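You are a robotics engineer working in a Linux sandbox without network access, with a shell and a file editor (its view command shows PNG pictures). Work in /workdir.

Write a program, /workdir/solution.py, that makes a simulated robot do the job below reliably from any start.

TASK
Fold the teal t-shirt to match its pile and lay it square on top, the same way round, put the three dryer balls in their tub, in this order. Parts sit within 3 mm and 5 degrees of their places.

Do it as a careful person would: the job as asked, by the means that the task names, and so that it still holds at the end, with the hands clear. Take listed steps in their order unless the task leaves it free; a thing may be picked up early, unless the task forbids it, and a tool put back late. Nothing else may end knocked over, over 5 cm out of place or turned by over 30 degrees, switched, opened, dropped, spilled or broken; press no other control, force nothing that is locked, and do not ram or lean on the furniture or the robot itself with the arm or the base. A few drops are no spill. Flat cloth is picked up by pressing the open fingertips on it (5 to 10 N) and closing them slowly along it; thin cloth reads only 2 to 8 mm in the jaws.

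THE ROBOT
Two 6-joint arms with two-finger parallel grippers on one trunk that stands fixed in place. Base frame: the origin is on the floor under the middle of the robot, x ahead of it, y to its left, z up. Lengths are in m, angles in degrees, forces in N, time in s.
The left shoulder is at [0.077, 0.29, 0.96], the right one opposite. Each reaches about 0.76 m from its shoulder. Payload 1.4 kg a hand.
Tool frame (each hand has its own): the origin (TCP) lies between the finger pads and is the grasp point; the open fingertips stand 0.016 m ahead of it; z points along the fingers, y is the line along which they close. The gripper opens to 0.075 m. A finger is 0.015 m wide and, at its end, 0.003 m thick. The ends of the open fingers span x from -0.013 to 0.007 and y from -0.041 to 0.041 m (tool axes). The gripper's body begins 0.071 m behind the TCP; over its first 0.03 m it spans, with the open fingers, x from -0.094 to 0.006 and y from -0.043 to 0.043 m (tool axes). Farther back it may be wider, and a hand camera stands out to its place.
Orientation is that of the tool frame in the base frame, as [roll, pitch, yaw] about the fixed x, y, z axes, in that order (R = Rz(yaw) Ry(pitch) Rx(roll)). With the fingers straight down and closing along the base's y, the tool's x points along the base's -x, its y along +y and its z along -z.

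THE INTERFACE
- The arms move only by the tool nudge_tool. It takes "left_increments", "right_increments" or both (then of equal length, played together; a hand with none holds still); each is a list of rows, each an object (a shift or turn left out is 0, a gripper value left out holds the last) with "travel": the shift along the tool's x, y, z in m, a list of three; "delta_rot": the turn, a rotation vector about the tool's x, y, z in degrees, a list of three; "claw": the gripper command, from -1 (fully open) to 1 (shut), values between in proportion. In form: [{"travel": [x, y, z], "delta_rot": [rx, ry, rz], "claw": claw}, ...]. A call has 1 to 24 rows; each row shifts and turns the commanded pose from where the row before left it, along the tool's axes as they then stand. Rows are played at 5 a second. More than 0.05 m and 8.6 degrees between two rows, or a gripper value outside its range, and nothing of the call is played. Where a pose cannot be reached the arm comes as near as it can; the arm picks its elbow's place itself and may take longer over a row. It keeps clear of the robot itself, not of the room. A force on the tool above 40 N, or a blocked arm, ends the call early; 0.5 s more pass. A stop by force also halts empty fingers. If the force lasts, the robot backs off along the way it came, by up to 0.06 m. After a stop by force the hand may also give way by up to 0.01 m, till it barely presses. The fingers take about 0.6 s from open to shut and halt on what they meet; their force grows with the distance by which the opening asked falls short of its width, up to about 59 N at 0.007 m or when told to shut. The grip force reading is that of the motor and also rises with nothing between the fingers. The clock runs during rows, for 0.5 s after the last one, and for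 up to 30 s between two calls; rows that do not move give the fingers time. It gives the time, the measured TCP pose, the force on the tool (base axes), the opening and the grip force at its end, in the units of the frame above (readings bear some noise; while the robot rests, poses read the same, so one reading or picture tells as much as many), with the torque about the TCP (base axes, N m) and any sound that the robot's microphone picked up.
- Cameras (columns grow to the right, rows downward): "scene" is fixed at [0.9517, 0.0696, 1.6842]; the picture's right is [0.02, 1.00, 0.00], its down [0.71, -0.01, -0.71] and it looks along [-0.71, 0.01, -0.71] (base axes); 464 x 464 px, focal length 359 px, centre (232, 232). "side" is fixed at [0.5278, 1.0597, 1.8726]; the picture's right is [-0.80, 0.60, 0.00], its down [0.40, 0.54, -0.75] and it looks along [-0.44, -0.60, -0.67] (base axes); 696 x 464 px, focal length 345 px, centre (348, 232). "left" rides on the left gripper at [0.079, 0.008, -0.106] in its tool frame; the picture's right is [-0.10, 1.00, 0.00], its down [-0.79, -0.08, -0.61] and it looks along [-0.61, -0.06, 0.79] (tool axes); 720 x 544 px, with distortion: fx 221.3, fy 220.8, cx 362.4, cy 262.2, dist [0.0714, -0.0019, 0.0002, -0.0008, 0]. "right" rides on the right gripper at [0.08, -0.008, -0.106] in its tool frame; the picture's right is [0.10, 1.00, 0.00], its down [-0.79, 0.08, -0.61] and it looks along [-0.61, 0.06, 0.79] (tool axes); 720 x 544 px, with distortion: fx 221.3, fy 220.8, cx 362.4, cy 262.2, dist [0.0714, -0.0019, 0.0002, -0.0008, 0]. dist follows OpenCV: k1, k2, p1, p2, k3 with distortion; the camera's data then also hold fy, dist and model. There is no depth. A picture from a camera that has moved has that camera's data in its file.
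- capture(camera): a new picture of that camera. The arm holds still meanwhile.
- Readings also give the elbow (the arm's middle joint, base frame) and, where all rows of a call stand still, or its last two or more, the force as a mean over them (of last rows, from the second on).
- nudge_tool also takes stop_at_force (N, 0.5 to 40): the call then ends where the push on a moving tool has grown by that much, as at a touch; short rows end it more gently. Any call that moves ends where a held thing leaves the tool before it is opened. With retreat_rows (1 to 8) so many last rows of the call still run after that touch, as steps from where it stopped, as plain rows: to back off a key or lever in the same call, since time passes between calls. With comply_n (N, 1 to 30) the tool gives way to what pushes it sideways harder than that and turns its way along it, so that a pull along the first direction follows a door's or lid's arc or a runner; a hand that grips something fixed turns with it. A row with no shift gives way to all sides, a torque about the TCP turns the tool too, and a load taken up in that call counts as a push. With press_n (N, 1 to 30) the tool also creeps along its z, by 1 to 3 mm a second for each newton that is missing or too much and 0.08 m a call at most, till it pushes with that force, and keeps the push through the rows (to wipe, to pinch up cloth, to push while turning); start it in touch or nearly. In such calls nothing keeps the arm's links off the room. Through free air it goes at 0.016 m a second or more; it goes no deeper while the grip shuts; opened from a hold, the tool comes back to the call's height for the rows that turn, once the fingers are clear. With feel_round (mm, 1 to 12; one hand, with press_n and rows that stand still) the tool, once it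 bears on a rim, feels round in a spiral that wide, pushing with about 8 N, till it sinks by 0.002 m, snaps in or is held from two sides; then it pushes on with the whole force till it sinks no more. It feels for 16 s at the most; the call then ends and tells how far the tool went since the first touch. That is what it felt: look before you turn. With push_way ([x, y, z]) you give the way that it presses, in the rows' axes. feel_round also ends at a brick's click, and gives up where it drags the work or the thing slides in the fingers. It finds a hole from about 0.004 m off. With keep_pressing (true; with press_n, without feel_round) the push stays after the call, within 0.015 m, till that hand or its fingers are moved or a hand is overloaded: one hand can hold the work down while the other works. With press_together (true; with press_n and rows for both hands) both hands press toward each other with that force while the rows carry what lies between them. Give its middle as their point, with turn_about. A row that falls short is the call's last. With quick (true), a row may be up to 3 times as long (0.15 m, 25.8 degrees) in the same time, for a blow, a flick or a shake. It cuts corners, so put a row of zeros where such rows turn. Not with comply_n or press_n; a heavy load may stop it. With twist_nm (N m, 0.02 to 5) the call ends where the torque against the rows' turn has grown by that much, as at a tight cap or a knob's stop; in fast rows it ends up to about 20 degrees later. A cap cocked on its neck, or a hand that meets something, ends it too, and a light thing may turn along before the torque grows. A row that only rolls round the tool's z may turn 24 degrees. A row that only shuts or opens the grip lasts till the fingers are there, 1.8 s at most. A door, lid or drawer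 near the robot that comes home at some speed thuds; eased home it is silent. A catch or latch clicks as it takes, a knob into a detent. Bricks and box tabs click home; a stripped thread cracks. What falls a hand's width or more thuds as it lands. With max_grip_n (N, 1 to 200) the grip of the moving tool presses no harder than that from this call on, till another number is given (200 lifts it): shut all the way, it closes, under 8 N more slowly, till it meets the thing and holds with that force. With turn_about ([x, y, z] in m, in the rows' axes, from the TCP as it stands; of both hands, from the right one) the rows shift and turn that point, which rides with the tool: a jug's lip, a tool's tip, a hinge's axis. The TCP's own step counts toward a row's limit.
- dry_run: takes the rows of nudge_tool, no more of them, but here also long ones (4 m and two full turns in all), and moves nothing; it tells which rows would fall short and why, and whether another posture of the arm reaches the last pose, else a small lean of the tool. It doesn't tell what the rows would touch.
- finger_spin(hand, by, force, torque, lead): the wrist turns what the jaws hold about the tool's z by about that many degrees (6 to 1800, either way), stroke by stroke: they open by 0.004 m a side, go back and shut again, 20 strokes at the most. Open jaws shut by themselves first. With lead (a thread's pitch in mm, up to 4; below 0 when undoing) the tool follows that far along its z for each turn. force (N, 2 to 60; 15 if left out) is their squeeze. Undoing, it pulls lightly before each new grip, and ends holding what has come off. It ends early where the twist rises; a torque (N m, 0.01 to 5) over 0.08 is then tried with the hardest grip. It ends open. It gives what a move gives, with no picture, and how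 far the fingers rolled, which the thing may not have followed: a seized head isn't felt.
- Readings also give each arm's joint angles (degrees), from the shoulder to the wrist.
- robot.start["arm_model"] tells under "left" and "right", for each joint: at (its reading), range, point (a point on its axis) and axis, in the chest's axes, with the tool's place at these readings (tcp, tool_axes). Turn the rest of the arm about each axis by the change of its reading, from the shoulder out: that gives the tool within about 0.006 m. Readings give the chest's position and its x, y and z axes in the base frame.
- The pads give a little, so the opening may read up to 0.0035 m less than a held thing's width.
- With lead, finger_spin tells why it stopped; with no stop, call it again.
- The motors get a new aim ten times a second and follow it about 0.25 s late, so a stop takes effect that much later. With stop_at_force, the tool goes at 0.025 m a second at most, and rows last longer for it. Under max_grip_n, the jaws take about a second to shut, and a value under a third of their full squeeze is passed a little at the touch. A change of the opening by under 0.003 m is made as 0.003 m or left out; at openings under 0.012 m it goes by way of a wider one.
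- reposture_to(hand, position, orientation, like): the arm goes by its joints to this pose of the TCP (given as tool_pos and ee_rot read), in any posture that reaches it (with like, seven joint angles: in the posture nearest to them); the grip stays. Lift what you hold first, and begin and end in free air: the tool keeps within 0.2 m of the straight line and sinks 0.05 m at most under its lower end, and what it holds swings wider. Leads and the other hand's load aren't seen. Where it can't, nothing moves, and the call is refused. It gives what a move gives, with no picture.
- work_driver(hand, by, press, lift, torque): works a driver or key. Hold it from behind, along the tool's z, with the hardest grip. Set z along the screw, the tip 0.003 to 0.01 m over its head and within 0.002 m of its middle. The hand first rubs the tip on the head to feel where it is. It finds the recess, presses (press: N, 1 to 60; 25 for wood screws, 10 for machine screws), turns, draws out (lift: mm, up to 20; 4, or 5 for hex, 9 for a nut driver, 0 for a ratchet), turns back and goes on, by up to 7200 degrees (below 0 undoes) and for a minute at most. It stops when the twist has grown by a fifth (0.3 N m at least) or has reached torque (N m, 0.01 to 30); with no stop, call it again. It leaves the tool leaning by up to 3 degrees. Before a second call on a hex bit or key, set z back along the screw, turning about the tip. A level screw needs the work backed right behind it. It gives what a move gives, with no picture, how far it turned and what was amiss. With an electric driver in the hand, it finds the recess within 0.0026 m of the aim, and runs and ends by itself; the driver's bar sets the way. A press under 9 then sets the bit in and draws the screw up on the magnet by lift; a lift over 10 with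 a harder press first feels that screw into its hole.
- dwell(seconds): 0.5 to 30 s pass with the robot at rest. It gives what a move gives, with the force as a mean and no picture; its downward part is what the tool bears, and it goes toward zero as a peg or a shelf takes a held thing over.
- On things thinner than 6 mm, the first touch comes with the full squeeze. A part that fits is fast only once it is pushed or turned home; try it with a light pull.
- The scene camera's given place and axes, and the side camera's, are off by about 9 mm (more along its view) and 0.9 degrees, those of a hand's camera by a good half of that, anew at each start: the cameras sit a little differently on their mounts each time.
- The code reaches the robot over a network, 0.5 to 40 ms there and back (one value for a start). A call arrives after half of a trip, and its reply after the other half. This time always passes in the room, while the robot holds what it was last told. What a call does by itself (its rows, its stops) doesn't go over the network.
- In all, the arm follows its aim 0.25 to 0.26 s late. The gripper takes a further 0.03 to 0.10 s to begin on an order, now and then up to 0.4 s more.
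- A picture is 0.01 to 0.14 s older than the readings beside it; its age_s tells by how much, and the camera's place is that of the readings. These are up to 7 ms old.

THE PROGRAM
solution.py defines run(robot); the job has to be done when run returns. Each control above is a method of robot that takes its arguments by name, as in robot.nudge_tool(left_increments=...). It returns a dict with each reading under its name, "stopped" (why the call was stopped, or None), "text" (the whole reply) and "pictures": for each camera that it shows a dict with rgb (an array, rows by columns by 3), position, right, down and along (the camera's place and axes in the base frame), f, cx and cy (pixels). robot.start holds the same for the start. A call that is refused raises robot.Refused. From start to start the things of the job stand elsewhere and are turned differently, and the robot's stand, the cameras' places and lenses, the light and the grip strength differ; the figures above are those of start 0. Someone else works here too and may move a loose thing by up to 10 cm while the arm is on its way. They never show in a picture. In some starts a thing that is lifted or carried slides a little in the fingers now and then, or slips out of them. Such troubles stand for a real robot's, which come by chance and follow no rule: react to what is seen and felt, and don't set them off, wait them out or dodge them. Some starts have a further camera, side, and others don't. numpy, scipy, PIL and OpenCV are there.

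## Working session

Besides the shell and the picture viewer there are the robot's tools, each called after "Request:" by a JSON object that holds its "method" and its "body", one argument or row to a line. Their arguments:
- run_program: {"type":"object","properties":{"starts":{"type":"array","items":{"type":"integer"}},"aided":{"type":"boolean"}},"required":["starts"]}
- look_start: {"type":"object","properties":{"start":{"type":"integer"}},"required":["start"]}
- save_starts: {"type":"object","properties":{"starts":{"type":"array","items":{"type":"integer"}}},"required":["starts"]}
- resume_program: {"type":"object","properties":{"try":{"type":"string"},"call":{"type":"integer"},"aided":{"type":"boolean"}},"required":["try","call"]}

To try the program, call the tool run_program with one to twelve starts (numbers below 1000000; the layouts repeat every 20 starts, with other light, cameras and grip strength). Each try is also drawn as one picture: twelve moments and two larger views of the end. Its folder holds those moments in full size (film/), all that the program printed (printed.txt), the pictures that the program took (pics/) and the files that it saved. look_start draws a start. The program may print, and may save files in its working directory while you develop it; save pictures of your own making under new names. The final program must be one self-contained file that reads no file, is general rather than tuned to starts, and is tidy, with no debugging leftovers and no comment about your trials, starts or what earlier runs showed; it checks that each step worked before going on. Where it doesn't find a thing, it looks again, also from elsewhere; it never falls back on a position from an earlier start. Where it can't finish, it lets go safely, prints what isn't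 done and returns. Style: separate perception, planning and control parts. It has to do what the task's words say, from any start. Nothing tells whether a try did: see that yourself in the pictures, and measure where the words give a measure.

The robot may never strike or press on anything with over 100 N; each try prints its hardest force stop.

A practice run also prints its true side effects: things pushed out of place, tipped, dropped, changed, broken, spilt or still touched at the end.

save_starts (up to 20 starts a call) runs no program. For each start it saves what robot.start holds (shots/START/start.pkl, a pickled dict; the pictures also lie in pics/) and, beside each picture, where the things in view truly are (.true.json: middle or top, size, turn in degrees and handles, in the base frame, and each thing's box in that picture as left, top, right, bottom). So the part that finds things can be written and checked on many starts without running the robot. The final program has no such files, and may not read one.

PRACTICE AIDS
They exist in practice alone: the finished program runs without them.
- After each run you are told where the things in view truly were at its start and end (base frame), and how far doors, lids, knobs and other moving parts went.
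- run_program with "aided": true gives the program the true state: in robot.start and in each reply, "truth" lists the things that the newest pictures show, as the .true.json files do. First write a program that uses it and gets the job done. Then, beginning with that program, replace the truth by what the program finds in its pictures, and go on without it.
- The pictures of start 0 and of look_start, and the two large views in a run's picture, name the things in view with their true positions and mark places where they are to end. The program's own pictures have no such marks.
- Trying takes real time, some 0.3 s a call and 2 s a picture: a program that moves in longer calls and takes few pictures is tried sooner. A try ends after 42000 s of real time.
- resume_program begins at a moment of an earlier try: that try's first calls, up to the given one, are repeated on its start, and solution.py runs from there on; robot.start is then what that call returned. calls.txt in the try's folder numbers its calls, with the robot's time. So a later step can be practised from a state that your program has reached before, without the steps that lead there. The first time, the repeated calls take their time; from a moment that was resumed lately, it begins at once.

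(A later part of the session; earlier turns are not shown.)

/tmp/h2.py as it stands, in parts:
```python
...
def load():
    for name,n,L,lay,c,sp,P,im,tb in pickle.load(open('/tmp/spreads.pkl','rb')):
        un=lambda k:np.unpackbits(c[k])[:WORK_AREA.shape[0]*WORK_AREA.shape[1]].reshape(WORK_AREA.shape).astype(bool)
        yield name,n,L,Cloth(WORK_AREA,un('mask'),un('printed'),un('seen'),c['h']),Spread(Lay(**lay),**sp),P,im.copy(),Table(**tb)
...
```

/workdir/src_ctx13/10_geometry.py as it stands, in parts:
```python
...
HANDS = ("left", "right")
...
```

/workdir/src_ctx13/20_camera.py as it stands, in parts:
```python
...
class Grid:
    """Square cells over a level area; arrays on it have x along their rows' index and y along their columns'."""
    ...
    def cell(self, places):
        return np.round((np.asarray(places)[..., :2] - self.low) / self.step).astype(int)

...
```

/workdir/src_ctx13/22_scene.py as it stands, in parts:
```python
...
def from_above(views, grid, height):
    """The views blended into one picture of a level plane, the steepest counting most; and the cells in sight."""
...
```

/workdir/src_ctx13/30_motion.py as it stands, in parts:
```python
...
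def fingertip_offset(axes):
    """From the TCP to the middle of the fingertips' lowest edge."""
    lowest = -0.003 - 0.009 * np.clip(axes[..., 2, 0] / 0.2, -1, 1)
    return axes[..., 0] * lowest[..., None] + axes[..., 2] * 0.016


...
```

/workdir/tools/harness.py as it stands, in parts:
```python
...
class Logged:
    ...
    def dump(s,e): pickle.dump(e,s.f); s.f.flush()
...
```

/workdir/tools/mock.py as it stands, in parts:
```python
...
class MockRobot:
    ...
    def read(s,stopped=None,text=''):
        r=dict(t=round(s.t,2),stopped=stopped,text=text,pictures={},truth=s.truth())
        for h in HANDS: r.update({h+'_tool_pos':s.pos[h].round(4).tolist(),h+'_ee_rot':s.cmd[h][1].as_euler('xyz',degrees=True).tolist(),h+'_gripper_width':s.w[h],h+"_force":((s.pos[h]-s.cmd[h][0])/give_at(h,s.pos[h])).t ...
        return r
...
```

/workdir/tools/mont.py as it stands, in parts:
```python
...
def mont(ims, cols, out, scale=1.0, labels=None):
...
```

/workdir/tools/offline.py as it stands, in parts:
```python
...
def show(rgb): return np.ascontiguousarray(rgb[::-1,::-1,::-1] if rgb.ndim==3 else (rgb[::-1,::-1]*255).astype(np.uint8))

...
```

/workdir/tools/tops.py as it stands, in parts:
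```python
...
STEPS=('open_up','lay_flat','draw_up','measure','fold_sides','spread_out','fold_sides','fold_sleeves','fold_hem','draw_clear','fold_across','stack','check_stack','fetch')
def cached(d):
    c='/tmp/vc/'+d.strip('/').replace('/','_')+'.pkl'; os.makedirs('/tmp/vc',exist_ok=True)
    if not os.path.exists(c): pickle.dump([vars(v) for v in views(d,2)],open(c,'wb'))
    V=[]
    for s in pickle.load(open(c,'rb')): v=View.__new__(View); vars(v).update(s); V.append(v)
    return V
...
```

View /workdir/view/a.png

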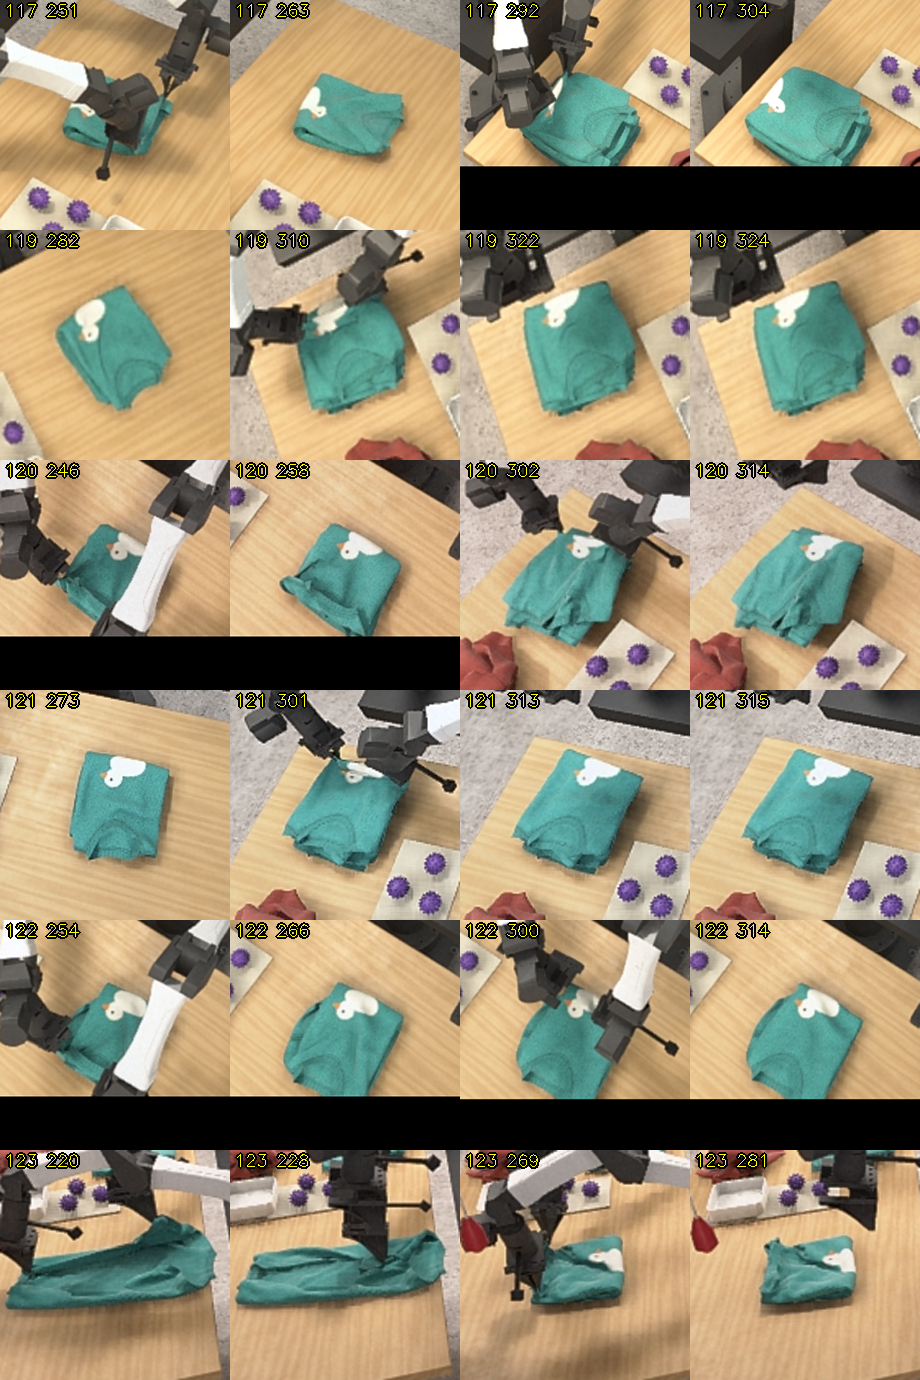

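```bash
cd /workdir && cat tools/tops.py | head -60; cat tools/offline.py; sed -n 1,204p src/20_camera.py | grep -n "class \|def " ; cat src/30_motion.py
```

```text
"tops.py out.png ncols scale [step,step] dir [dir..]: every changed look at the shirt, from above, truth marked"
import sys
exec(open('/workdir/tools/offline.py').read())
STEPS=('open_up','lay_flat','draw_up','measure','fold_sides','spread_out','fold_sides','fold_sleeves','fold_hem','draw_clear','fold_across','stack','check_stack','fetch')
def cached(d):
    c='/tmp/vc/'+d.strip('/').replace('/','_')+'.pkl'; os.makedirs('/tmp/vc',exist_ok=True)
    if not os.path.exists(c): pickle.dump([vars(v) for v in views(d,2)],open(c,'wb'))
    V=[]
    for s in pickle.load(open(c,'rb')): v=View.__new__(View); vars(v).update(s); V.append(v)
    return V
def shirt_truth(v):
    t=[x for x in (v.truth or []) if x['name']=='teal t-shirt']; return np.array(t[0]['own_corners']+[t[0]['neck']]) if t else None
def looks(d,hand='left'):
    V=cached(d); out=[]; last=None
    W=[v for v in V if 'find' in v.stack and v.hand==hand]; i=0
    while i+1<len(W):
        a,b=W[i],W[i+1]
        if b.n-a.n>3: i+=1; continue
        i+=2; P=shirt_truth(b)
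        if P is not None and last is not None and abs(P-last).max()<0.004: continue
        last=P; out.append((a,b,P))
    return out
def top(vs,P,g,h=0.744):
    im=show(from_above(vs,g,h)[0])
    if P is not None:
        for p,s in zip(P,'HHSSN'):
            r,c=np.array(g.shape)-1-g.cell(p); cv2.circle(im,(int(c),int(r)),2,(0,0,255),-1); cv2.putText(im,s,(int(c)+3,int(r)-3),0,0.4,(0,0,255),1)
    return im
if __name__=='__main__':
    g=Grid((0.14,-0.12),(0.74,0.62),0.002); ims=[]; L=[]; A=sys.argv[4:]; want=None
    if not os.path.isdir(A[0]): want=A.pop(0).split(',')
    for d in A:
        for a,b,P in looks(d)[1:]:
            st=[s for s in a.stack if s in STEPS][-1:] or ['?']
            if want and st[0] not in want: continue
            ims.append(top([a,b],P,g)); L.append(f"{d.split('start')[1]} n{a.n} {st[0]}")
    mont(ims,int(sys.argv[2]),sys.argv[1],float(sys.argv[3]),L)
"offline access to logged runs, with the current src"
import sys,glob,pickle,os,time; sys.path.insert(0,'/workdir/tools')
exec(compile(''.join(open(f).read() for f in sorted(glob.glob('/workdir/src/*.py'))),'src','exec'))
from mont import mont
np.set_printoptions(precision=3,suppress=True,linewidth=200)
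def load(d):
    L=[]; f=open(d+'/log.pkl','rb')
    while True:
        try: L.append(pickle.load(f))
        except Exception: return L
def raw_views(d,hand=None):
    out=[]; last=None; F=iter(sorted([f for f in glob.glob(d+'/pics/*.png') if '/000_' not in f],key=lambda f:int(os.path.basename(f).split('_')[0])))
    for e in load(d):
        if e['name']=='capture': f=next(F)
        if 'left_tool_pos' in e: last=e
        if e['name']=='capture' and e['args']['camera'] in HANDS and hand in(None,e['args']['camera']):
            h=e['args']['camera']; pic=dict(e['cam'],rgb=cv2.imread(f)[:,:,::-1])
            v=View(pic,np.array(last[h+'_tool_pos']),Rotation.from_euler('xyz',last[h+'_ee_rot'],degrees=True),last[h+'_gripper_width']); v.hand=h; v.n=e['n']; v.stack=e['stack']; v.truth=e.get('truth'); out.append(v)
    return out
def views(d,ncal=4):
    eyes=Eyes(None,None); V=raw_views(d)
    for h in HANDS:
        W=[v for v in V if v.hand==h]; eyes.calibrate(h,W[:ncal])
        for v in W[ncal:]:
            v.correct(eyes.mount_error[h],find_tilt(v,Rotation.from_rotvec(eyes.arm_swing(h,v).apply(eyes.usual_tilt[h])),4.0))
    return V
def show(rgb): return np.ascontiguousarray(rgb[::-1,::-1,::-1] if rgb.ndim==3 else (rgb[::-1,::-1]*255).astype(np.uint8))

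def views005(st):
    d=f'/workdir/runs/005_start{st}/'; eyes=Eyes(None,None); V=[]
    for e in pickle.load(open(d+'log.pkl','rb')):
        if e['name']=='capture' and e['args']['camera'] in HANDS:
            h=e['args']['camera']; r=e['read']; v=View(dict(e['cam'],rgb=cv2.imread(d+e['file'])[:,:,::-1]),np.array(r[h+'_tool_pos']),Rotation.from_euler('xyz',r[h+'_ee_rot'],degrees=True),r[h+'_gripper_width']); v.hand=h; v.note=e['note']; V.append(v)
    for h in HANDS:
        W=[v for v in V if v.hand==h]; eyes.calibrate(h,W[:5])
        for v in W[5:]: v.correct(eyes.mount_error[h],find_tilt(v,Rotation.from_rotvec(eyes.arm_swing(h,v).apply(eyes.usual_tilt[h])),4.0))
    return V
10:class View:
13:    def __init__(self, picture, tcp, turn, opening):
21:    def pixels(self, points):
27:    def rays(self, pixels):
33:    def fingertips(self, shift=0.0):
37:    def hand_mask(self):
47:    def sample(self, points):
53:    def correct(self, mount_error, tilt):
59:def find_mount_error(views):
70:    def misfit(shift):
77:def find_tilt(view, guess, doubt):
107:def chroma(rgb):
113:def balanced(rgb):
124:def is_teal(rgb):
129:def is_wood(rgb):
134:def is_purple(rgb):
139:def is_white(rgb):
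144:class Grid:
147:    def __init__(self, low, high, step=0.002):
151:    def points(self, height):
155:    def place(self, cells):
158:    def cell(self, places):
161:    def value(self, array, places):
165:    def disc(self, radius):
168:    def paint(self, corners):
174:class Eyes:
177:    def __init__(self, robot, arms):
182:    def shoot(self, hand):
187:    def calibrate(self, hand, views):
196:    def look(self, hand):
203:    def arm_swing(hand, view):


# ======================================================================================
# Planning: what the arms can reach, and the rows that take them there
# ======================================================================================

SHOULDER = {"left": np.array([0.06, 0.3, 0.96]), "right": np.array([0.06, -0.3, 0.96])}
UPPER_ARM, FOREARM, WRIST_LINK = 0.264, 0.252, 0.074
WRIST_IN_TOOL = np.array([-0.0434, 0.0, -0.1666])
CHEST_FRONT, CHEST_TOP = 0.125, 0.97
ROW_TIME = 0.2
# Spheres (x, y, z, radius in the tool frame) that enclose the camera, the gripper's body and the wrist.
HAND_SPHERES = np.array([[0.079, 0, -0.110, 0.026], [-0.066, 0.02, -0.092, 0.030], [-0.066, -0.02, -0.092, 0.030],
                         [-0.020, 0.02, -0.092, 0.030], [-0.020, -0.02, -0.092, 0.030],
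                         [-0.043, 0, -0.160, 0.042], [-0.043, 0, -0.230, 0.042]])


def bearing(hand, place):
    place = np.asarray(place)
    return np.degrees(np.arctan2(place[..., 1] - SHOULDER[hand][1], place[..., 0] - SHOULDER[hand][0]))


def reach_margin(hand, places, axes):
    """Room, in about degrees, that the joints have left at these tool poses; below 0 out of reach."""
    wrist = places + axes @ WRIST_IN_TOOL - SHOULDER[hand]
    radius = np.hypot(wrist[..., 0], wrist[..., 1])
    out = np.stack([wrist[..., 0] / radius, wrist[..., 1] / radius, np.zeros_like(radius)], -1)
    side = np.cross([0, 0, 1.0], out)
    fingers = axes[..., 2]
    swing = np.arcsin(np.clip((fingers * side).sum(-1), -1, 1))
    pitch = np.arctan2((fingers * out).sum(-1), fingers[..., 2]) % (2 * np.pi)
    forward = radius - 0.02 - WRIST_LINK * np.sin(pitch)
    upward = wrist[..., 2] - WRIST_LINK * np.cos(pitch)
    span = np.hypot(forward, upward)
    elbow = np.arccos(np.clip((span ** 2 - UPPER_ARM ** 2 - FOREARM ** 2) / (2 * UPPER_ARM * FOREARM), -1, 1))
    shoulder = np.arctan2(forward, upward) - np.arctan2(FOREARM * np.sin(elbow), UPPER_ARM + FOREARM * np.cos(elbow))
    link = out * np.sin(pitch)[..., None] + np.array([0, 0, 1.0]) * np.cos(pitch)[..., None]
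    unrolled = np.cross(side, link)
    roll = np.arctan2((axes[..., 0] * np.cross(fingers, unrolled)).sum(-1), (axes[..., 0] * unrolled).sum(-1))
    joints = np.degrees([1.53 - abs(pitch - shoulder - elbow - 0.24), 1.53 - abs(swing), 2.05 - abs(roll),
                         shoulder + 1.5, 2.05 - shoulder, 2.75 - elbow])
    return np.minimum(joints.min(0) - 1.0, (UPPER_ARM + FOREARM - 0.006 - span) * 500)


def hand_spheres(places, axes):
    """Centres of the hand's spheres, shaped (..., sphere, 3)."""
    return np.asarray(places)[..., None, :] + np.swapaxes(axes @ HAND_SPHERES[:, :3].T, -1, -2)


def hand_body(place, turn):
    """The hand as an obstacle: spheres (x, y, z, radius)."""
    return list(np.column_stack([hand_spheres(place, turn.as_matrix()), HAND_SPHERES[:, 3]]))


def gap_between_hands(poses):
    """The least gap between the two hands at each of their poses (places, attitudes)."""
    left, right = (hand_spheres(places, turns.as_matrix()) for places, turns in (poses[hand] for hand in HANDS))
    apart = np.linalg.norm(left[..., :, None, :] - right[..., None, :, :], axis=-1)
    return (apart - HAND_SPHERES[:, 3, None] - HAND_SPHERES[:, 3]).min((-1, -2))


def room_for(places, axes, floor, obstacles):
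    """The least gap between the hand's body and the floor, the robot's chest or the obstacles (spheres)."""
    centres, radii = hand_spheres(places, axes), HAND_SPHERES[:, 3]
    gaps = [centres[..., 2] - floor + 0.005, np.maximum(centres[..., 0] - CHEST_FRONT, centres[..., 2] - CHEST_TOP)]
    gaps += [np.linalg.norm(centres - sphere[:3], axis=-1) - sphere[3] for sphere in obstacles]
    return (np.min(gaps, axis=0) - radii).min(-1)


def lean_into_reach(hand, places, wishes):
    """The wished attitudes along a path, each leant out from the shoulder by as little as its reach needs."""
    leans = np.arange(0.0, 131.0, 2.0)
    pivots = -np.stack([-np.sin(np.radians(bearing(hand, places))), np.cos(np.radians(bearing(hand, places))),
                        np.zeros(len(places))], -1)
    turns = Rotation.from_rotvec((pivots[:, None] * leans[:, None]).reshape(-1, 3), degrees=True).as_matrix()
    axes = turns.reshape(len(places), -1, 3, 3) @ wishes.as_matrix()[:, None]
    reachable = reach_margin(hand, places[:, None], axes) > 1.0
    if not reachable.any(1).all():
        raise Trouble(f"the {hand} hand cannot reach {places[~reachable.any(1)][0].round(2)}")
    return Rotation.from_rotvec(pivots * leans[reachable.argmax(1), None], degrees=True) * wishes


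def plan_rows(starts, paths, speeds):
    """Poses, one a row, along paths that the hands go together.

    starts: hand -> (place, attitude, wished attitude); paths: hand -> [(place, wished attitude)];
    speeds: m/s for each leg."""
    shares = np.linspace(0, 1, 13)[1:]
    quick = max(speeds) > 0.24
    steps = np.repeat(speeds, len(shares)) * ROW_TIME
    tracks, durations = {}, np.full(len(steps), 1e-4)
    for hand, path in paths.items():
        place, turn, wish = starts[hand]
        corners = np.array([place] + [point for point, _ in path])
        stations = (np.arange(len(path))[:, None] + shares).ravel()
        places = np.column_stack([np.interp(stations, range(len(corners)), column) for column in corners.T])
        wishes = Slerp(range(len(corners)), Rotation.concatenate([wish] + [w for _, w in path]))(stations)
        turns = Rotation.concatenate([turn, lean_into_reach(hand, places, wishes)])
        places = np.vstack([place, places])
        turned = np.degrees((turns[:-1].inv() * turns[1:]).magnitude())
        durations = np.max([durations, np.linalg.norm(np.diff(places, axis=0), axis=1) / steps,
                            turned / (20.0 if quick else 8.2)], axis=0)
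        tracks[hand] = places, turns
    legs = durations.reshape(len(speeds), -1)
    clock = np.r_[0, np.cumsum(legs * (np.ceil(legs.sum(1) - 0.02).clip(1) / legs.sum(1))[:, None])]
    ticks = np.minimum(np.arange(1, round(clock[-1]) + 1), clock[-1])
    return {hand: (np.column_stack([np.interp(ticks, clock, column) for column in places.T]), Slerp(clock, turns)(ticks))
            for hand, (places, turns) in tracks.items()}, quick


def rows_through(start, places, turns):
    """The steps, in the tool's own axes, from the pose start through these poses."""
    before = Rotation.concatenate([start[1], turns])[:-1].inv()
    travels = before.apply(np.diff(np.vstack([start[0], places]), axis=0))
    return [{"travel": travel.tolist(), "delta_rot": turn.tolist()}
            for travel, turn in zip(travels, (before * turns).as_rotvec(degrees=True))]


def fingertip_offset(axes):
    """From the TCP to the middle of the fingertips' lowest edge."""
    lowest = -0.003 - 0.009 * np.clip(axes[..., 2, 0] / 0.2, -1, 1)
    return axes[..., 0] * lowest[..., None] + axes[..., 2] * 0.016


ATTITUDES = attitude(*[grid.ravel() for grid in np.meshgrid(
    np.arange(-180, 180, 7.5), np.r_[0:46:3, 50:81:6], np.arange(-180, 180, 30.0))])


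def rank_attitudes(hand, tip, floor, obstacles, jaws=None, like=None, tilt=1.0, most_lean=80.0, above=0.07):
    """Attitudes for working with the fingertips at tip, and a little above it: a few different ones, the best first.

    The hand stays clear of the floor and of the obstacles (spheres). Its jaws close about along the heading jaws
    and stand no more than tilt degrees off level; like is an attitude to stay near."""
    turns = ATTITUDES[np.abs(ATTITUDES.as_matrix()[:, 2, 1]) < np.sin(np.radians(tilt)) + 1e-6]
    axes = turns.as_matrix()
    places = tip - fingertip_offset(axes)
    margin = np.minimum(reach_margin(hand, places - [0, 0, 0.012], axes), reach_margin(hand, places + [0, 0, above], axes))
    clearance = room_for(places, axes, floor, obstacles)
    lean, slant = np.degrees(np.arccos(np.clip(-axes[:, 2, 2], -1, 1))), np.degrees(np.arcsin(np.abs(axes[:, 2, 1]).clip(0, 1)))
    roll = wrap(np.degrees(np.arctan2(-axes[:, 1, 0], -axes[:, 0, 0])) - bearing(hand, tip))
    cost = (slant / 25) ** 2 + (roll / 110) ** 4 + 3 / (1 + margin.clip(0)) + 3 * (1 - clearance / 0.035).clip(0) ** 2
    cost += (lean / 25) ** 2 if like is None else (np.degrees((turns * like.inv()).magnitude()) / 15) ** 2
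    if jaws is not None:
        cost += (wrap(np.degrees(np.arctan2(axes[:, 1, 1], axes[:, 0, 1])) - jaws, 180) / 25) ** 2
    cost[(margin < 1.5) | (clearance < 0.012) | (lean > most_lean + 0.5)] = np.inf
    ranked = []
    while np.isfinite(cost.min()) and len(ranked) < 8:
        ranked.append(turns[cost.argmin()])
        cost[np.degrees((turns * ranked[-1].inv()).magnitude()) < 12] = np.inf
    return ranked
```

```bash
cd /workdir && cat > tools/pinches.py <<'EOF'
"pinches.py NNN..: every pinch: true slant at hover, change under the press, motion while closing, opening"
__name__='x'
exec(open('/workdir/tools/tops.py').read())
R=lambda e,h:Rotation.from_euler('xyz',e[h+'_ee_rot'],degrees=True)
tip=lambda e,h:np.array(e[h+'_tool_pos'])+fingertip_offset(R(e,h).as_matrix())
rows=[]
for B in sys.argv[1:]:
  for d in sorted(glob.glob(f'runs/{B}_start*')):
    V={v.n:v for v in cached(d)}; L=[e for e in load(d) if 'n' in e]; last=None; hov={}
    for e in L:
        if e['name']=='capture' and 'pinch' in e['stack'] and e['n'] in V: hov[V[e['n']].hand]=(V[e['n']],last)
        if e['name']=='nudge_tool' and 'pinch' in e['stack'] and 'grip' in e['stack']:
            for h in HANDS:
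                r=e['args'].get(h+'_increments')
                if r and r[0].get('claw')==1.0 and h in hov:
                    v,e0=hov[h]; step=[s for s in e['stack'] if s in STEPS or s in('fold_sleeve','fold_whole_side','fold_corner','take_end')]
                    err=v.turn*R(e0,h).inv()
                    J=[(err*R(x,h)).apply([0,1,0]) for x in (e0,last,e)]
                    rows.append(dict(d=d[5:],n=e['n'],h=h,stack=e['stack'],J=J,tips=[tip(x,h) for x in (e0,last,e)],w=e[h+'_gripper_width'],f=[x[h+'_force'] for x in (e0,last,e)],w0=last[h+'_gripper_width'],truth=v.truth,
                        lean=[np.degrees(np.arccos(-(err*R(x,h)).apply([0,0,1])[2])) for x in (e0,last,e)]))
        if 'left_tool_pos' in e: last=e
pickle.dump(rows,open('/tmp/pinches.pkl','wb')); print(len(rows))
EOF
python tools/pinches.py 020 021 022; cat > /tmp/p2.py <<'EOF'
import pickle,numpy as np
np.set_printoptions(precision=1,suppress=True,linewidth=200)
rows=pickle.load(open('/tmp/pinches.pkl','rb'))
import re
for h in('right','left'):
  print(h)
  for r in rows:
    if r['h']==h and 'take_end' in r['stack']:
        t=[x for x in r['truth'] if x['name']=='teal t-shirt'][0]; kind='fold' if t['neck'][0]>0.4 else 'shld'
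        if kind!='fold': continue
        s=np.sign(r['J'][0][0]); print(r['d'],r['n'],kind,'far finger up',np.array([np.degrees(np.arcsin(j[2]*s)) for j in r['J']]),'lean',np.array(r['lean']),'press',(r['tips'][1]-r['tips'][0])[:2]*1000,'close',(r['tips'][2]-r['tips'][1])*1000,'dF',np.array(r['f'][1])-r['f'][0],'w',r['w']*1000)
EOF
python /tmp/p2.py
```

```text
458
right
020_start81 273 fold far finger up [2.2 2.7 2.7] lean [27.4 31.8 32.6] press [ 6.5 13.6] close [2.4 0.9 0.7] dF [2.3 1.6 6.8] w 7.2
020_start82 293 fold far finger up [-0.6  0.9  0.8] lean [24.1 26.8 27.4] press [1.4 6.1] close [-1.9  0.4 -0.1] dF [4.4 3.4 9.5] w 4.4
020_start83 280 fold far finger up [0.3 2.5 3.8] lean [22.4 25.4 27.2] press [6.8 9.3] close [6.8 3.4 1.2] dF [3.1 2.3 7.3] w 6.3
020_start87 271 fold far finger up [-0.8  1.8  2. ] lean [26.2 29.4 29.3] press [ 2.7 10.4] close [ 1.6 -0.6 -0. ] dF [5.1 2.6 9. ] w 5.2
020_start88 292 fold far finger up [0.6 2.2 2.9] lean [25.4 29.7 30.2] press [2.7 8. ] close [4.3 0.2 0.3] dF [1.5 1.1 7.7] w 5.3
020_start89 269 fold far finger up [4.1 2.4 1.8] lean [27.3 31.8 32.7] press [-10.3   6.7] close [-2.2  4.3 -1. ] dF [ 2.4  2.1 10.9] w 4.1000000000000005
020_start91 286 fold far finger up [-2.6 -0.2  0. ] lean [24.3 26.6 27.6] press [-10.7   3. ] close [-1.5  2.5  0.7] dF [ 3.4  2.1 10.1] w 4.4
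021_start101 270 fold far finger up [2.3 3.1 4. ] lean [27.7 32.9 34.1] press [ 3.9 12.7] close [8.2 2.1 1.4] dF [-3.6 -6.7  9.3] w 6.5
021_start103 271 fold far finger up [-0.   2.8  3.7] lean [22.4 25.1 26. ] press [ 8.1 10.3] close [3.8 3.2 0.7] dF [6.1 5.2 6.7] w 6.1000000000000005
021_start104 299 fold far finger up [2.3 1.9 2.9] lean [26.4 29.2 30.6] press [13.   7.9] close [ 7.1  3.4 -0.9] dF [5.9 3.6 6.2] w 8.6
021_start105 266 fold far finger up [2.4 2.5 3.6] lean [23.3 26.6 28.6] press [2.7 9.6] close [4.3 6.  1. ] dF [3.9 4.3 7.5] w 7.7
021_start106 264 fold far finger up [-0.9  3.   3.5] lean [27.5 30.5 31. ] press [6.7 6.3] close [ 2.3  1.1 -0.7] dF [-3.1 -2.9  7. ] w 7.3
021_start107 265 fold far finger up [-1.6  1.9  3.7] lean [23.6 26.4 27.6] press [6.6 8.8] close [5.9 4.4 0.6] dF [4.2 5.4 9.9] w 2.9
021_start109 272 fold far finger up [4.4 3.3 4.7] lean [25.6 28.7 30.3] press [-4.5  9.2] close [8.1 3.2 1.4] dF [2.6 3.5 8.4] w 8.4
021_start110 267 fold far finger up [0.8 2.2 3.9] lean [23.5 26.4 27.6] press [4.  9.1] close [5.3 3.6 1.7] dF [4.6 4.8 7.3] w 5.3
021_start111 288 fold far finger up [-3.7 -0.1  0.1] lean [25.4 27.1 27.5] press [-11.6  -3.7] close [-2.6  0.   0.3] dF [ 4.3  3.8 11.7] w 1.8
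022_start117 279 fold far finger up [-0.4  4.   5.3] lean [27.6 31.8 33. ] press [ 8.1 11.9] close [7.3 3.6 1.6] dF [-4.1 -4.5  8.2] w 7.8
022_start119 297 fold far finger up [-1.1  2.4  4.1] lean [24.9 27.7 28.9] press [5.5 8.6] close [5.8 3.3 0.7] dF [4.4 4.4 6.3] w 5.3
022_start120 273 fold far finger up [-3.1  0.5 -0.2] lean [23.2 24.9 25.4] press [-3.5  0.5] close [-2.8  1.5 -0.4] dF [2.7 1.1 9.1] w 1.3
022_start120 280 fold far finger up [-0.6  1.3  0.3] lean [22.1 25.  25.7] press [2.7 3.1] close [-5.5  3.  -0.8] dF [ 2.1  0.7 11.7] w 1.9
022_start120 287 fold far finger up [ 0.2  0.7 -0. ] lean [22.4 25.6 26. ] press [0.7 2. ] close [-4.3  2.6 -0.3] dF [ 0.7 -1.1 10.9] w 1.9
022_start121 288 fold far finger up [2.9 3.  4.3] lean [24.4 27.8 29.2] press [ 8.5 11.3] close [8.5 3.5 1. ] dF [-5.8 -5.9  6.9] w 6.5
022_start122 281 fold far finger up [-1.6 -0.2 -0.1] lean [24.5 26.5 27. ] press [-8.  -2.1] close [-3.2  0.9  0.2] dF [ 3.3  1.  10.5] w 0.9
022_start122 288 fold far finger up [-0.7  0.6 -0.3] lean [24.  26.5 26.7] press [-6.5  2.1] close [-8.3  0.5 -0.7] dF [ 3.8  2.3 12.9] w 0.6
022_start122 295 fold far finger up [ 0.2  0.8 -0.2] lean [23.8 26.3 27. ] press [-8.6  4.1] close [-4.6  0.6 -0.5] dF [ 1.7  0.4 14.5] w 0.6
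022_start122 329 fold far finger up [-1.8  1.9  4.4] lean [24.7 27.7 29.9] press [-3.4  0.8] close [10.1  7.3  1.4] dF [ 3.4  1.2 10.2] w 3.6
left
020_start81 273 fold far finger up [-2.5  0.7  3.4] lean [24.2 24.5 25.8] press [-4.7 -0.9] close [13.6 -1.5  1.3] dF [-2.6  0.3 10.2] w 7.2
020_start82 293 fold far finger up [2.7 0.7 2.4] lean [24.2 24.5 25.1] press [ 2.5 -3.1] close [9.7 0.2 0.1] dF [-3.8  1.9  8.2] w 5.6
020_start83 280 fold far finger up [-0.4  0.5  3.7] lean [22.1 22.3 23.7] press [4.9 0. ] close [17.8 -0.9  0.7] dF [-3.8  0.5 11.8] w 6.8999999999999995
020_start87 271 fold far finger up [-0.2  0.4  2.9] lean [22.8 23.2 23.6] press [3.6 0.8] close [12.8  1.2  0.4] dF [-5.2  0.8  9.9] w 6.8
020_start88 292 fold far finger up [2.4 0.6 2.2] lean [21.9 22.2 21.9] press [-5.8  0.8] close [ 8.4  1.4 -1.1] dF [-5.6 -1.7  9.8] w 5.7
020_start89 269 fold far finger up [5.8 0.7 0.2] lean [25.6 25.  25.1] press [-7.6 -0.8] close [-3.4 -0.6  0. ] dF [-2.4 -1.   7.8] w 4.3
020_start91 286 fold far finger up [0.3 1.  2.9] lean [25.1 25.  25.6] press [-0.7  0.3] close [ 9.6 -0.1 -0.2] dF [-2.3  2.4  7.9] w 8.4
021_start101 270 fold far finger up [-2.4  1.   3.5] lean [24.9 24.7 25.5] press [-1.6 -0.2] close [14.5  0.   0.8] dF [-3.6 -0.1 11.5] w 7.4
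021_start103 271 fold far finger up [-0.6  0.7  3.3] lean [21.8 22.2 23.4] press [ 3.2 -0.3] close [14.7 -0.3  0.8] dF [-3.6  1.  10.8] w 8.7
021_start104 299 fold far finger up [-3.9  0.8  4. ] lean [20.1 20.3 21.2] press [-2.2  0.6] close [17.6 -1.3  1.1] dF [-4.2 -0.1 11.7] w 7.8
021_start105 266 fold far finger up [4.1 0.5 2.8] lean [22.8 22.6 23. ] press [-0.9 -0.9] close [11.8  0.5 -0.4] dF [-1.9  0.5  9. ] w 5.5
021_start106 264 fold far finger up [1.1 1.2 3.9] lean [23.3 24.  25.5] press [ 1.6 -1.2] close [14.1 -1.4  0.5] dF [-3.2  0.   8.4] w 6.8999999999999995
021_start107 265 fold far finger up [0.3 0.8 1.7] lean [22.6 23.1 23.4] press [2.9 3.1] close [ 6.2 -0.2 -0.5] dF [-3.5 -0.4  7.9] w 6.3
021_start109 272 fold far finger up [5.9 0.9 2.6] lean [25.8 25.4 25.9] press [-1.7 -1.8] close [ 9.5  0.3 -1.2] dF [3.3 2.3 6.4] w 6.1000000000000005
021_start110 267 fold far finger up [1.4 0.6 1.9] lean [23.5 23.6 24.2] press [ 6.  -0.2] close [ 7.  -1.  -0.1] dF [-3.4  0.9  9.9] w 7.2
021_start111 288 fold far finger up [-0.5  1.2  3.2] lean [24.9 25.3 26.4] press [ 2.5 -1.1] close [10.8 -0.2  0.1] dF [-2.9 -0.7 12.5] w 7.9
022_start117 279 fold far finger up [-1.4  0.8  3.7] lean [25.1 25.6 26.5] press [-1.9 -1.6] close [13.3  0.1  1.1] dF [-3.   1.1  9.6] w 7.1000000000000005
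022_start119 297 fold far finger up [-1.4  1.4  4.6] lean [22.4 23.3 24.4] press [ 4.7 -0. ] close [16.8 -0.1  0.9] dF [-0.7  1.  11. ] w 8.0
022_start120 273 fold far finger up [1.3 0.8 3.8] lean [21.4 21.3 22.1] press [4.3 1.2] close [15.2  0.3  0.3] dF [-2.6  0.7  9.7] w 7.0
022_start121 288 fold far finger up [-2.8  0.8  4. ] lean [24.  24.4 25.4] press [-1.6 -1.3] close [16.4 -0.3  1.2] dF [-3.4  0.8 11.9] w 7.1000000000000005
022_start122 281 fold far finger up [1.6 0.8 3.5] lean [23.7 23.8 24.5] press [ 3.7 -0.7] close [14.4 -0.  -1.1] dF [-4.8  0.2  9.6] w 6.6
022_start122 329 fold far finger up [1.7 0.8 2.6] lean [23.7 23.8 24.6] press [ 2.3 -0.8] close [ 9.9 -1.   0.3] dF [-7.4  0.   8.6] w 5.4
```

```bash
cd /workdir && sed -n 1,106p src/20_camera.py; sed -n 170,204p src/20_camera.py
```

```text
# ======================================================================================
# Perception: the hand cameras and the view from above
# ======================================================================================

WOOD_RED, WOOD_BLUE = 0.19, -0.33


class View:
    """A hand camera's picture, and the camera's pose."""

    def __init__(self, picture, tcp, turn, opening):
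        self.rgb = balanced(np.asarray(picture["rgb"]))
        self.lens = np.array([[picture["f"], 0, picture["cx"]], [0, picture.get("fy", picture["f"]), picture["cy"]], [0, 0, 1]])
        self.dist = np.array(picture.get("dist", np.zeros(5)), float)
        self.axes = np.array([picture["right"], picture["down"], picture["along"]], float)
        self.position = np.array(picture["position"], float)
        self.tcp, self.turn, self.opening = tcp, turn, opening

    def pixels(self, points):
        local = (np.asarray(points, float) - self.position) @ self.axes.T
        flat = local[..., :2] / np.maximum(local[..., 2:], 1e-3)
        square = np.minimum((flat ** 2).sum(-1, keepdims=True), 9.0)
        return flat * (1 + self.dist[0] * square + self.dist[1] * square ** 2) * self.lens.diagonal()[:2] + self.lens[:2, 2]

    def rays(self, pixels):
        flat = cv2.undistortPointsIter(np.asarray(pixels, float).reshape(-1, 1, 2), self.lens, self.dist, None, None,
                                       (cv2.TERM_CRITERIA_COUNT, 25, 0)).reshape(-1, 2)
        rays = np.column_stack([flat, np.ones(len(flat))]) @ self.axes
        return rays / np.linalg.norm(rays, axis=1, keepdims=True)

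    def fingertips(self, shift=0.0):
        tips = np.array([[0.005, side * (self.opening / 2 + 0.0015), 0.014] for side in (-1, 1)])
        return self.pixels(self.tcp + self.turn.apply(tips - shift))

    def hand_mask(self):
        """The part of the picture that the camera's own hand covers."""
        mask = np.zeros(self.rgb.shape[:2], np.uint8)
        width = 80 + 1000 * self.opening
        for tip, side in zip(self.fingertips(), (-1, 1)):
            finger = np.array([(-7, -5), (7, -7), (width, 115), (width, 320), (-24, 320), (-22, 110)]) * (side, 1)
            cv2.fillPoly(mask, [np.round(tip + finger).astype(np.int32)], 1)
        mask[340:, 225:535] = 1
        return mask > 0

    def sample(self, points):
        """Colours at a grid of points, and which of them this view really shows."""
        pixels = (self.pixels(points) - 0.5).astype(np.float32)
        return (cv2.remap(self.rgb, pixels, None, cv2.INTER_LINEAR, borderMode=cv2.BORDER_REPLICATE),
                cv2.remap((~self.hand_mask()).astype(np.uint8), pixels, None, cv2.INTER_NEAREST) > 0)

    def correct(self, mount_error, tilt):
        """Shift the camera on its mount, and turn the whole hand about its fingers."""
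        self.position = self.tcp + tilt.apply(self.position + self.turn.apply(mount_error) - self.tcp)
        self.axes, self.turn = tilt.apply(self.axes), tilt * self.turn


def find_mount_error(views):
    """How far the camera sits off its given place on the hand, from where the open fingertips show."""
    view = views[0]
    brightest = np.max([v.rgb.max(-1) for v in views], axis=0).astype(float)
    found = []
    for column, row in view.fingertips().astype(int):
        window = brightest[row - 22:row + 23, column - 22:column + 23]
        finger = np.argwhere(window < (window.min() + np.median(window[:6])) / 2)
        top = finger[:, 0].min()
        found.append([column - 21.5 + finger[finger[:, 0] <= top + 1, 1].mean(), row - 22 + top])

    def misfit(shift):
        return np.r_[(view.fingertips(shift) - found).ravel(), shift / 0.004]

    shift = least_squares(misfit, np.zeros(3), x_scale=0.001).x
    return shift if np.linalg.norm(shift) < 0.016 else np.zeros(3)


def find_tilt(view, guess, doubt):
    """The turn that makes the straight edges in the picture upright, or level and square to the robot."""
    segments = cv2.createLineSegmentDetector().detect(cv2.cvtColor(view.rgb, cv2.COLOR_RGB2GRAY))[0]
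    if segments is None:
        return guess
    segments = segments.reshape(-1, 2, 2) + 0.5
    lengths = np.linalg.norm(segments[:, 0] - segments[:, 1], axis=1)
    columns, rows = np.clip(segments.mean(1), 0, np.array(view.rgb.shape[1::-1]) - 1).astype(int).T
    keep = (lengths > 14) & ~view.hand_mask()[rows, columns]
    if keep.sum() < 10:
        return guess
    segments, lengths = segments[keep], lengths[keep]
    normals = np.cross(view.rays(segments[:, 0]), view.rays(segments[:, 1]))
    normals /= np.linalg.norm(normals, axis=1, keepdims=True)
    offsets = np.stack(np.meshgrid(*[np.radians(np.linspace(-doubt, doubt, 13))] * 3), -1).reshape(-1, 3)
    trials = Rotation.from_rotvec(offsets) * guess
    misses = np.abs(trials.as_matrix() @ normals.T).min(1)
    tilt = trials[(np.exp(-0.5 * (misses / 0.02) ** 2) @ lengths).argmax()]
    noise = 0.004 + 0.18 / lengths
    stiffness = (3 / np.radians(doubt)) ** 2
    for width in (3, 2, 1.5, 1, 1, 1, 1):
        turned = tilt.apply(normals)
        along = np.eye(3)[np.abs(turned).argmin(1)]
        miss, slope = (turned * along).sum(1), np.cross(turned, along)
        weighted = slope.T / noise ** 2 / (1 + (miss / (width * noise)) ** 2) ** 2
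        pull = weighted @ miss + stiffness * (tilt * guess.inv()).as_rotvec()
        tilt = Rotation.from_rotvec(-np.linalg.solve(weighted @ slope + stiffness * np.eye(3), pull)) * tilt
    return tilt


        cv2.fillPoly(mask, [np.round((np.asarray(corners) - self.low)[:, ::-1] / self.step * 8).astype(np.int32)], 1, shift=3)
        return mask > 0


class Eyes:
    """Takes pictures with the hand cameras and puts their poses right, since the wrists' readings are degrees off."""

    def __init__(self, robot, arms):
        self.robot, self.arms = robot, arms
        self.mount_error = {hand: np.zeros(3) for hand in HANDS}
        self.usual_tilt = {}

    def shoot(self, hand):
        self.arms.settle()
        picture = self.robot.capture(camera=hand)["pictures"][hand]
        return View(picture, self.arms.place(hand), self.arms.turn(hand), self.arms.opening(hand))

    def calibrate(self, hand, views):
        self.mount_error[hand] = find_mount_error(views)
        tilts = []
        for view in views:
            tilt = find_tilt(view, Rotation.identity(), 8.0)
            tilts.append(self.arm_swing(hand, view).inv().apply(tilt.as_rotvec()))
            view.correct(self.mount_error[hand], tilt)
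        self.usual_tilt[hand] = np.median(tilts, axis=0)

    def look(self, hand):
        view = self.shoot(hand)
        guess = Rotation.from_rotvec(self.arm_swing(hand, view).apply(self.usual_tilt[hand]))
        view.correct(self.mount_error[hand], find_tilt(view, guess, 4.0))
        return view

    @staticmethod
    def arm_swing(hand, view):
        return Rotation.from_euler("z", bearing(hand, view.tcp + view.turn.apply(WRIST_IN_TOOL)), degrees=True)
```

```bash
cd /workdir && cat > tools/hover.py <<'EOF'
"hover.py hand NNN_startN:n ...: hover view from above with the pressed fingertips (red) and shut ones (yellow)"
__name__='x'
exec(open('/workdir/tools/tops.py').read())
R=lambda e,h:Rotation.from_euler('xyz',e[h+'_ee_rot'],degrees=True)
h=sys.argv[1]; ims=[];Ls=[]
for a in sys.argv[2:]:
    d,n=a.split(':'); d='runs/'+d; n=int(n); L={e['n']:e for e in load(d) if 'n' in e}
    v=[v for v in cached(d) if v.hand==h and v.n<n][-1]
    rd=lambda n:[L[k] for k in range(n,0,-1) if 'left_tool_pos' in L[k]][0]
    e0,e1,e2=rd(v.n-1),rd(n-1),rd(n); err=v.turn*R(e0,h).inv()
    c=np.array(e1[h+'_tool_pos'])[:2]; g=Grid(c-0.08,c+0.08,0.0005)
    im=show(from_above([v],g,0.75)[0])
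    for e,col in((e1,(0,0,255)),(e2,(0,255,255))):
        T=err*R(e,h); w=e[h+'_gripper_width']
        for s in(-1,1):
            P=np.array(e[h+'_tool_pos'])+T.apply([[-0.012,s*(w/2+0.0015),0.016],[0.006,s*(w/2+0.0015),0.016]])
            q=[tuple(int(x) for x in (np.array(g.shape)-1-g.cell(p[:2]))[::-1]) for p in P]; cv2.line(im,*q,col,2); cv2.circle(im,q[P[:,2].argmin()],4,col,-1)
    ims.append(im); Ls.append(f"{a.split('start')[1]} w{e2[h+'_gripper_width']*1000:.1f}")
mont(ims,5,'view/a.png',1.0,Ls)
EOF
python tools/hover.py right 020_start82:293 020_start91:286 021_start107:265 021_start111:288 022_start120:273 022_start120:280 022_start122:281 022_start122:288 022_start122:295 022_start122:329 022_start117:279 022_start119:297 022_start121:288 021_start106:264 021_start110:267
```

```text
(no output)
```

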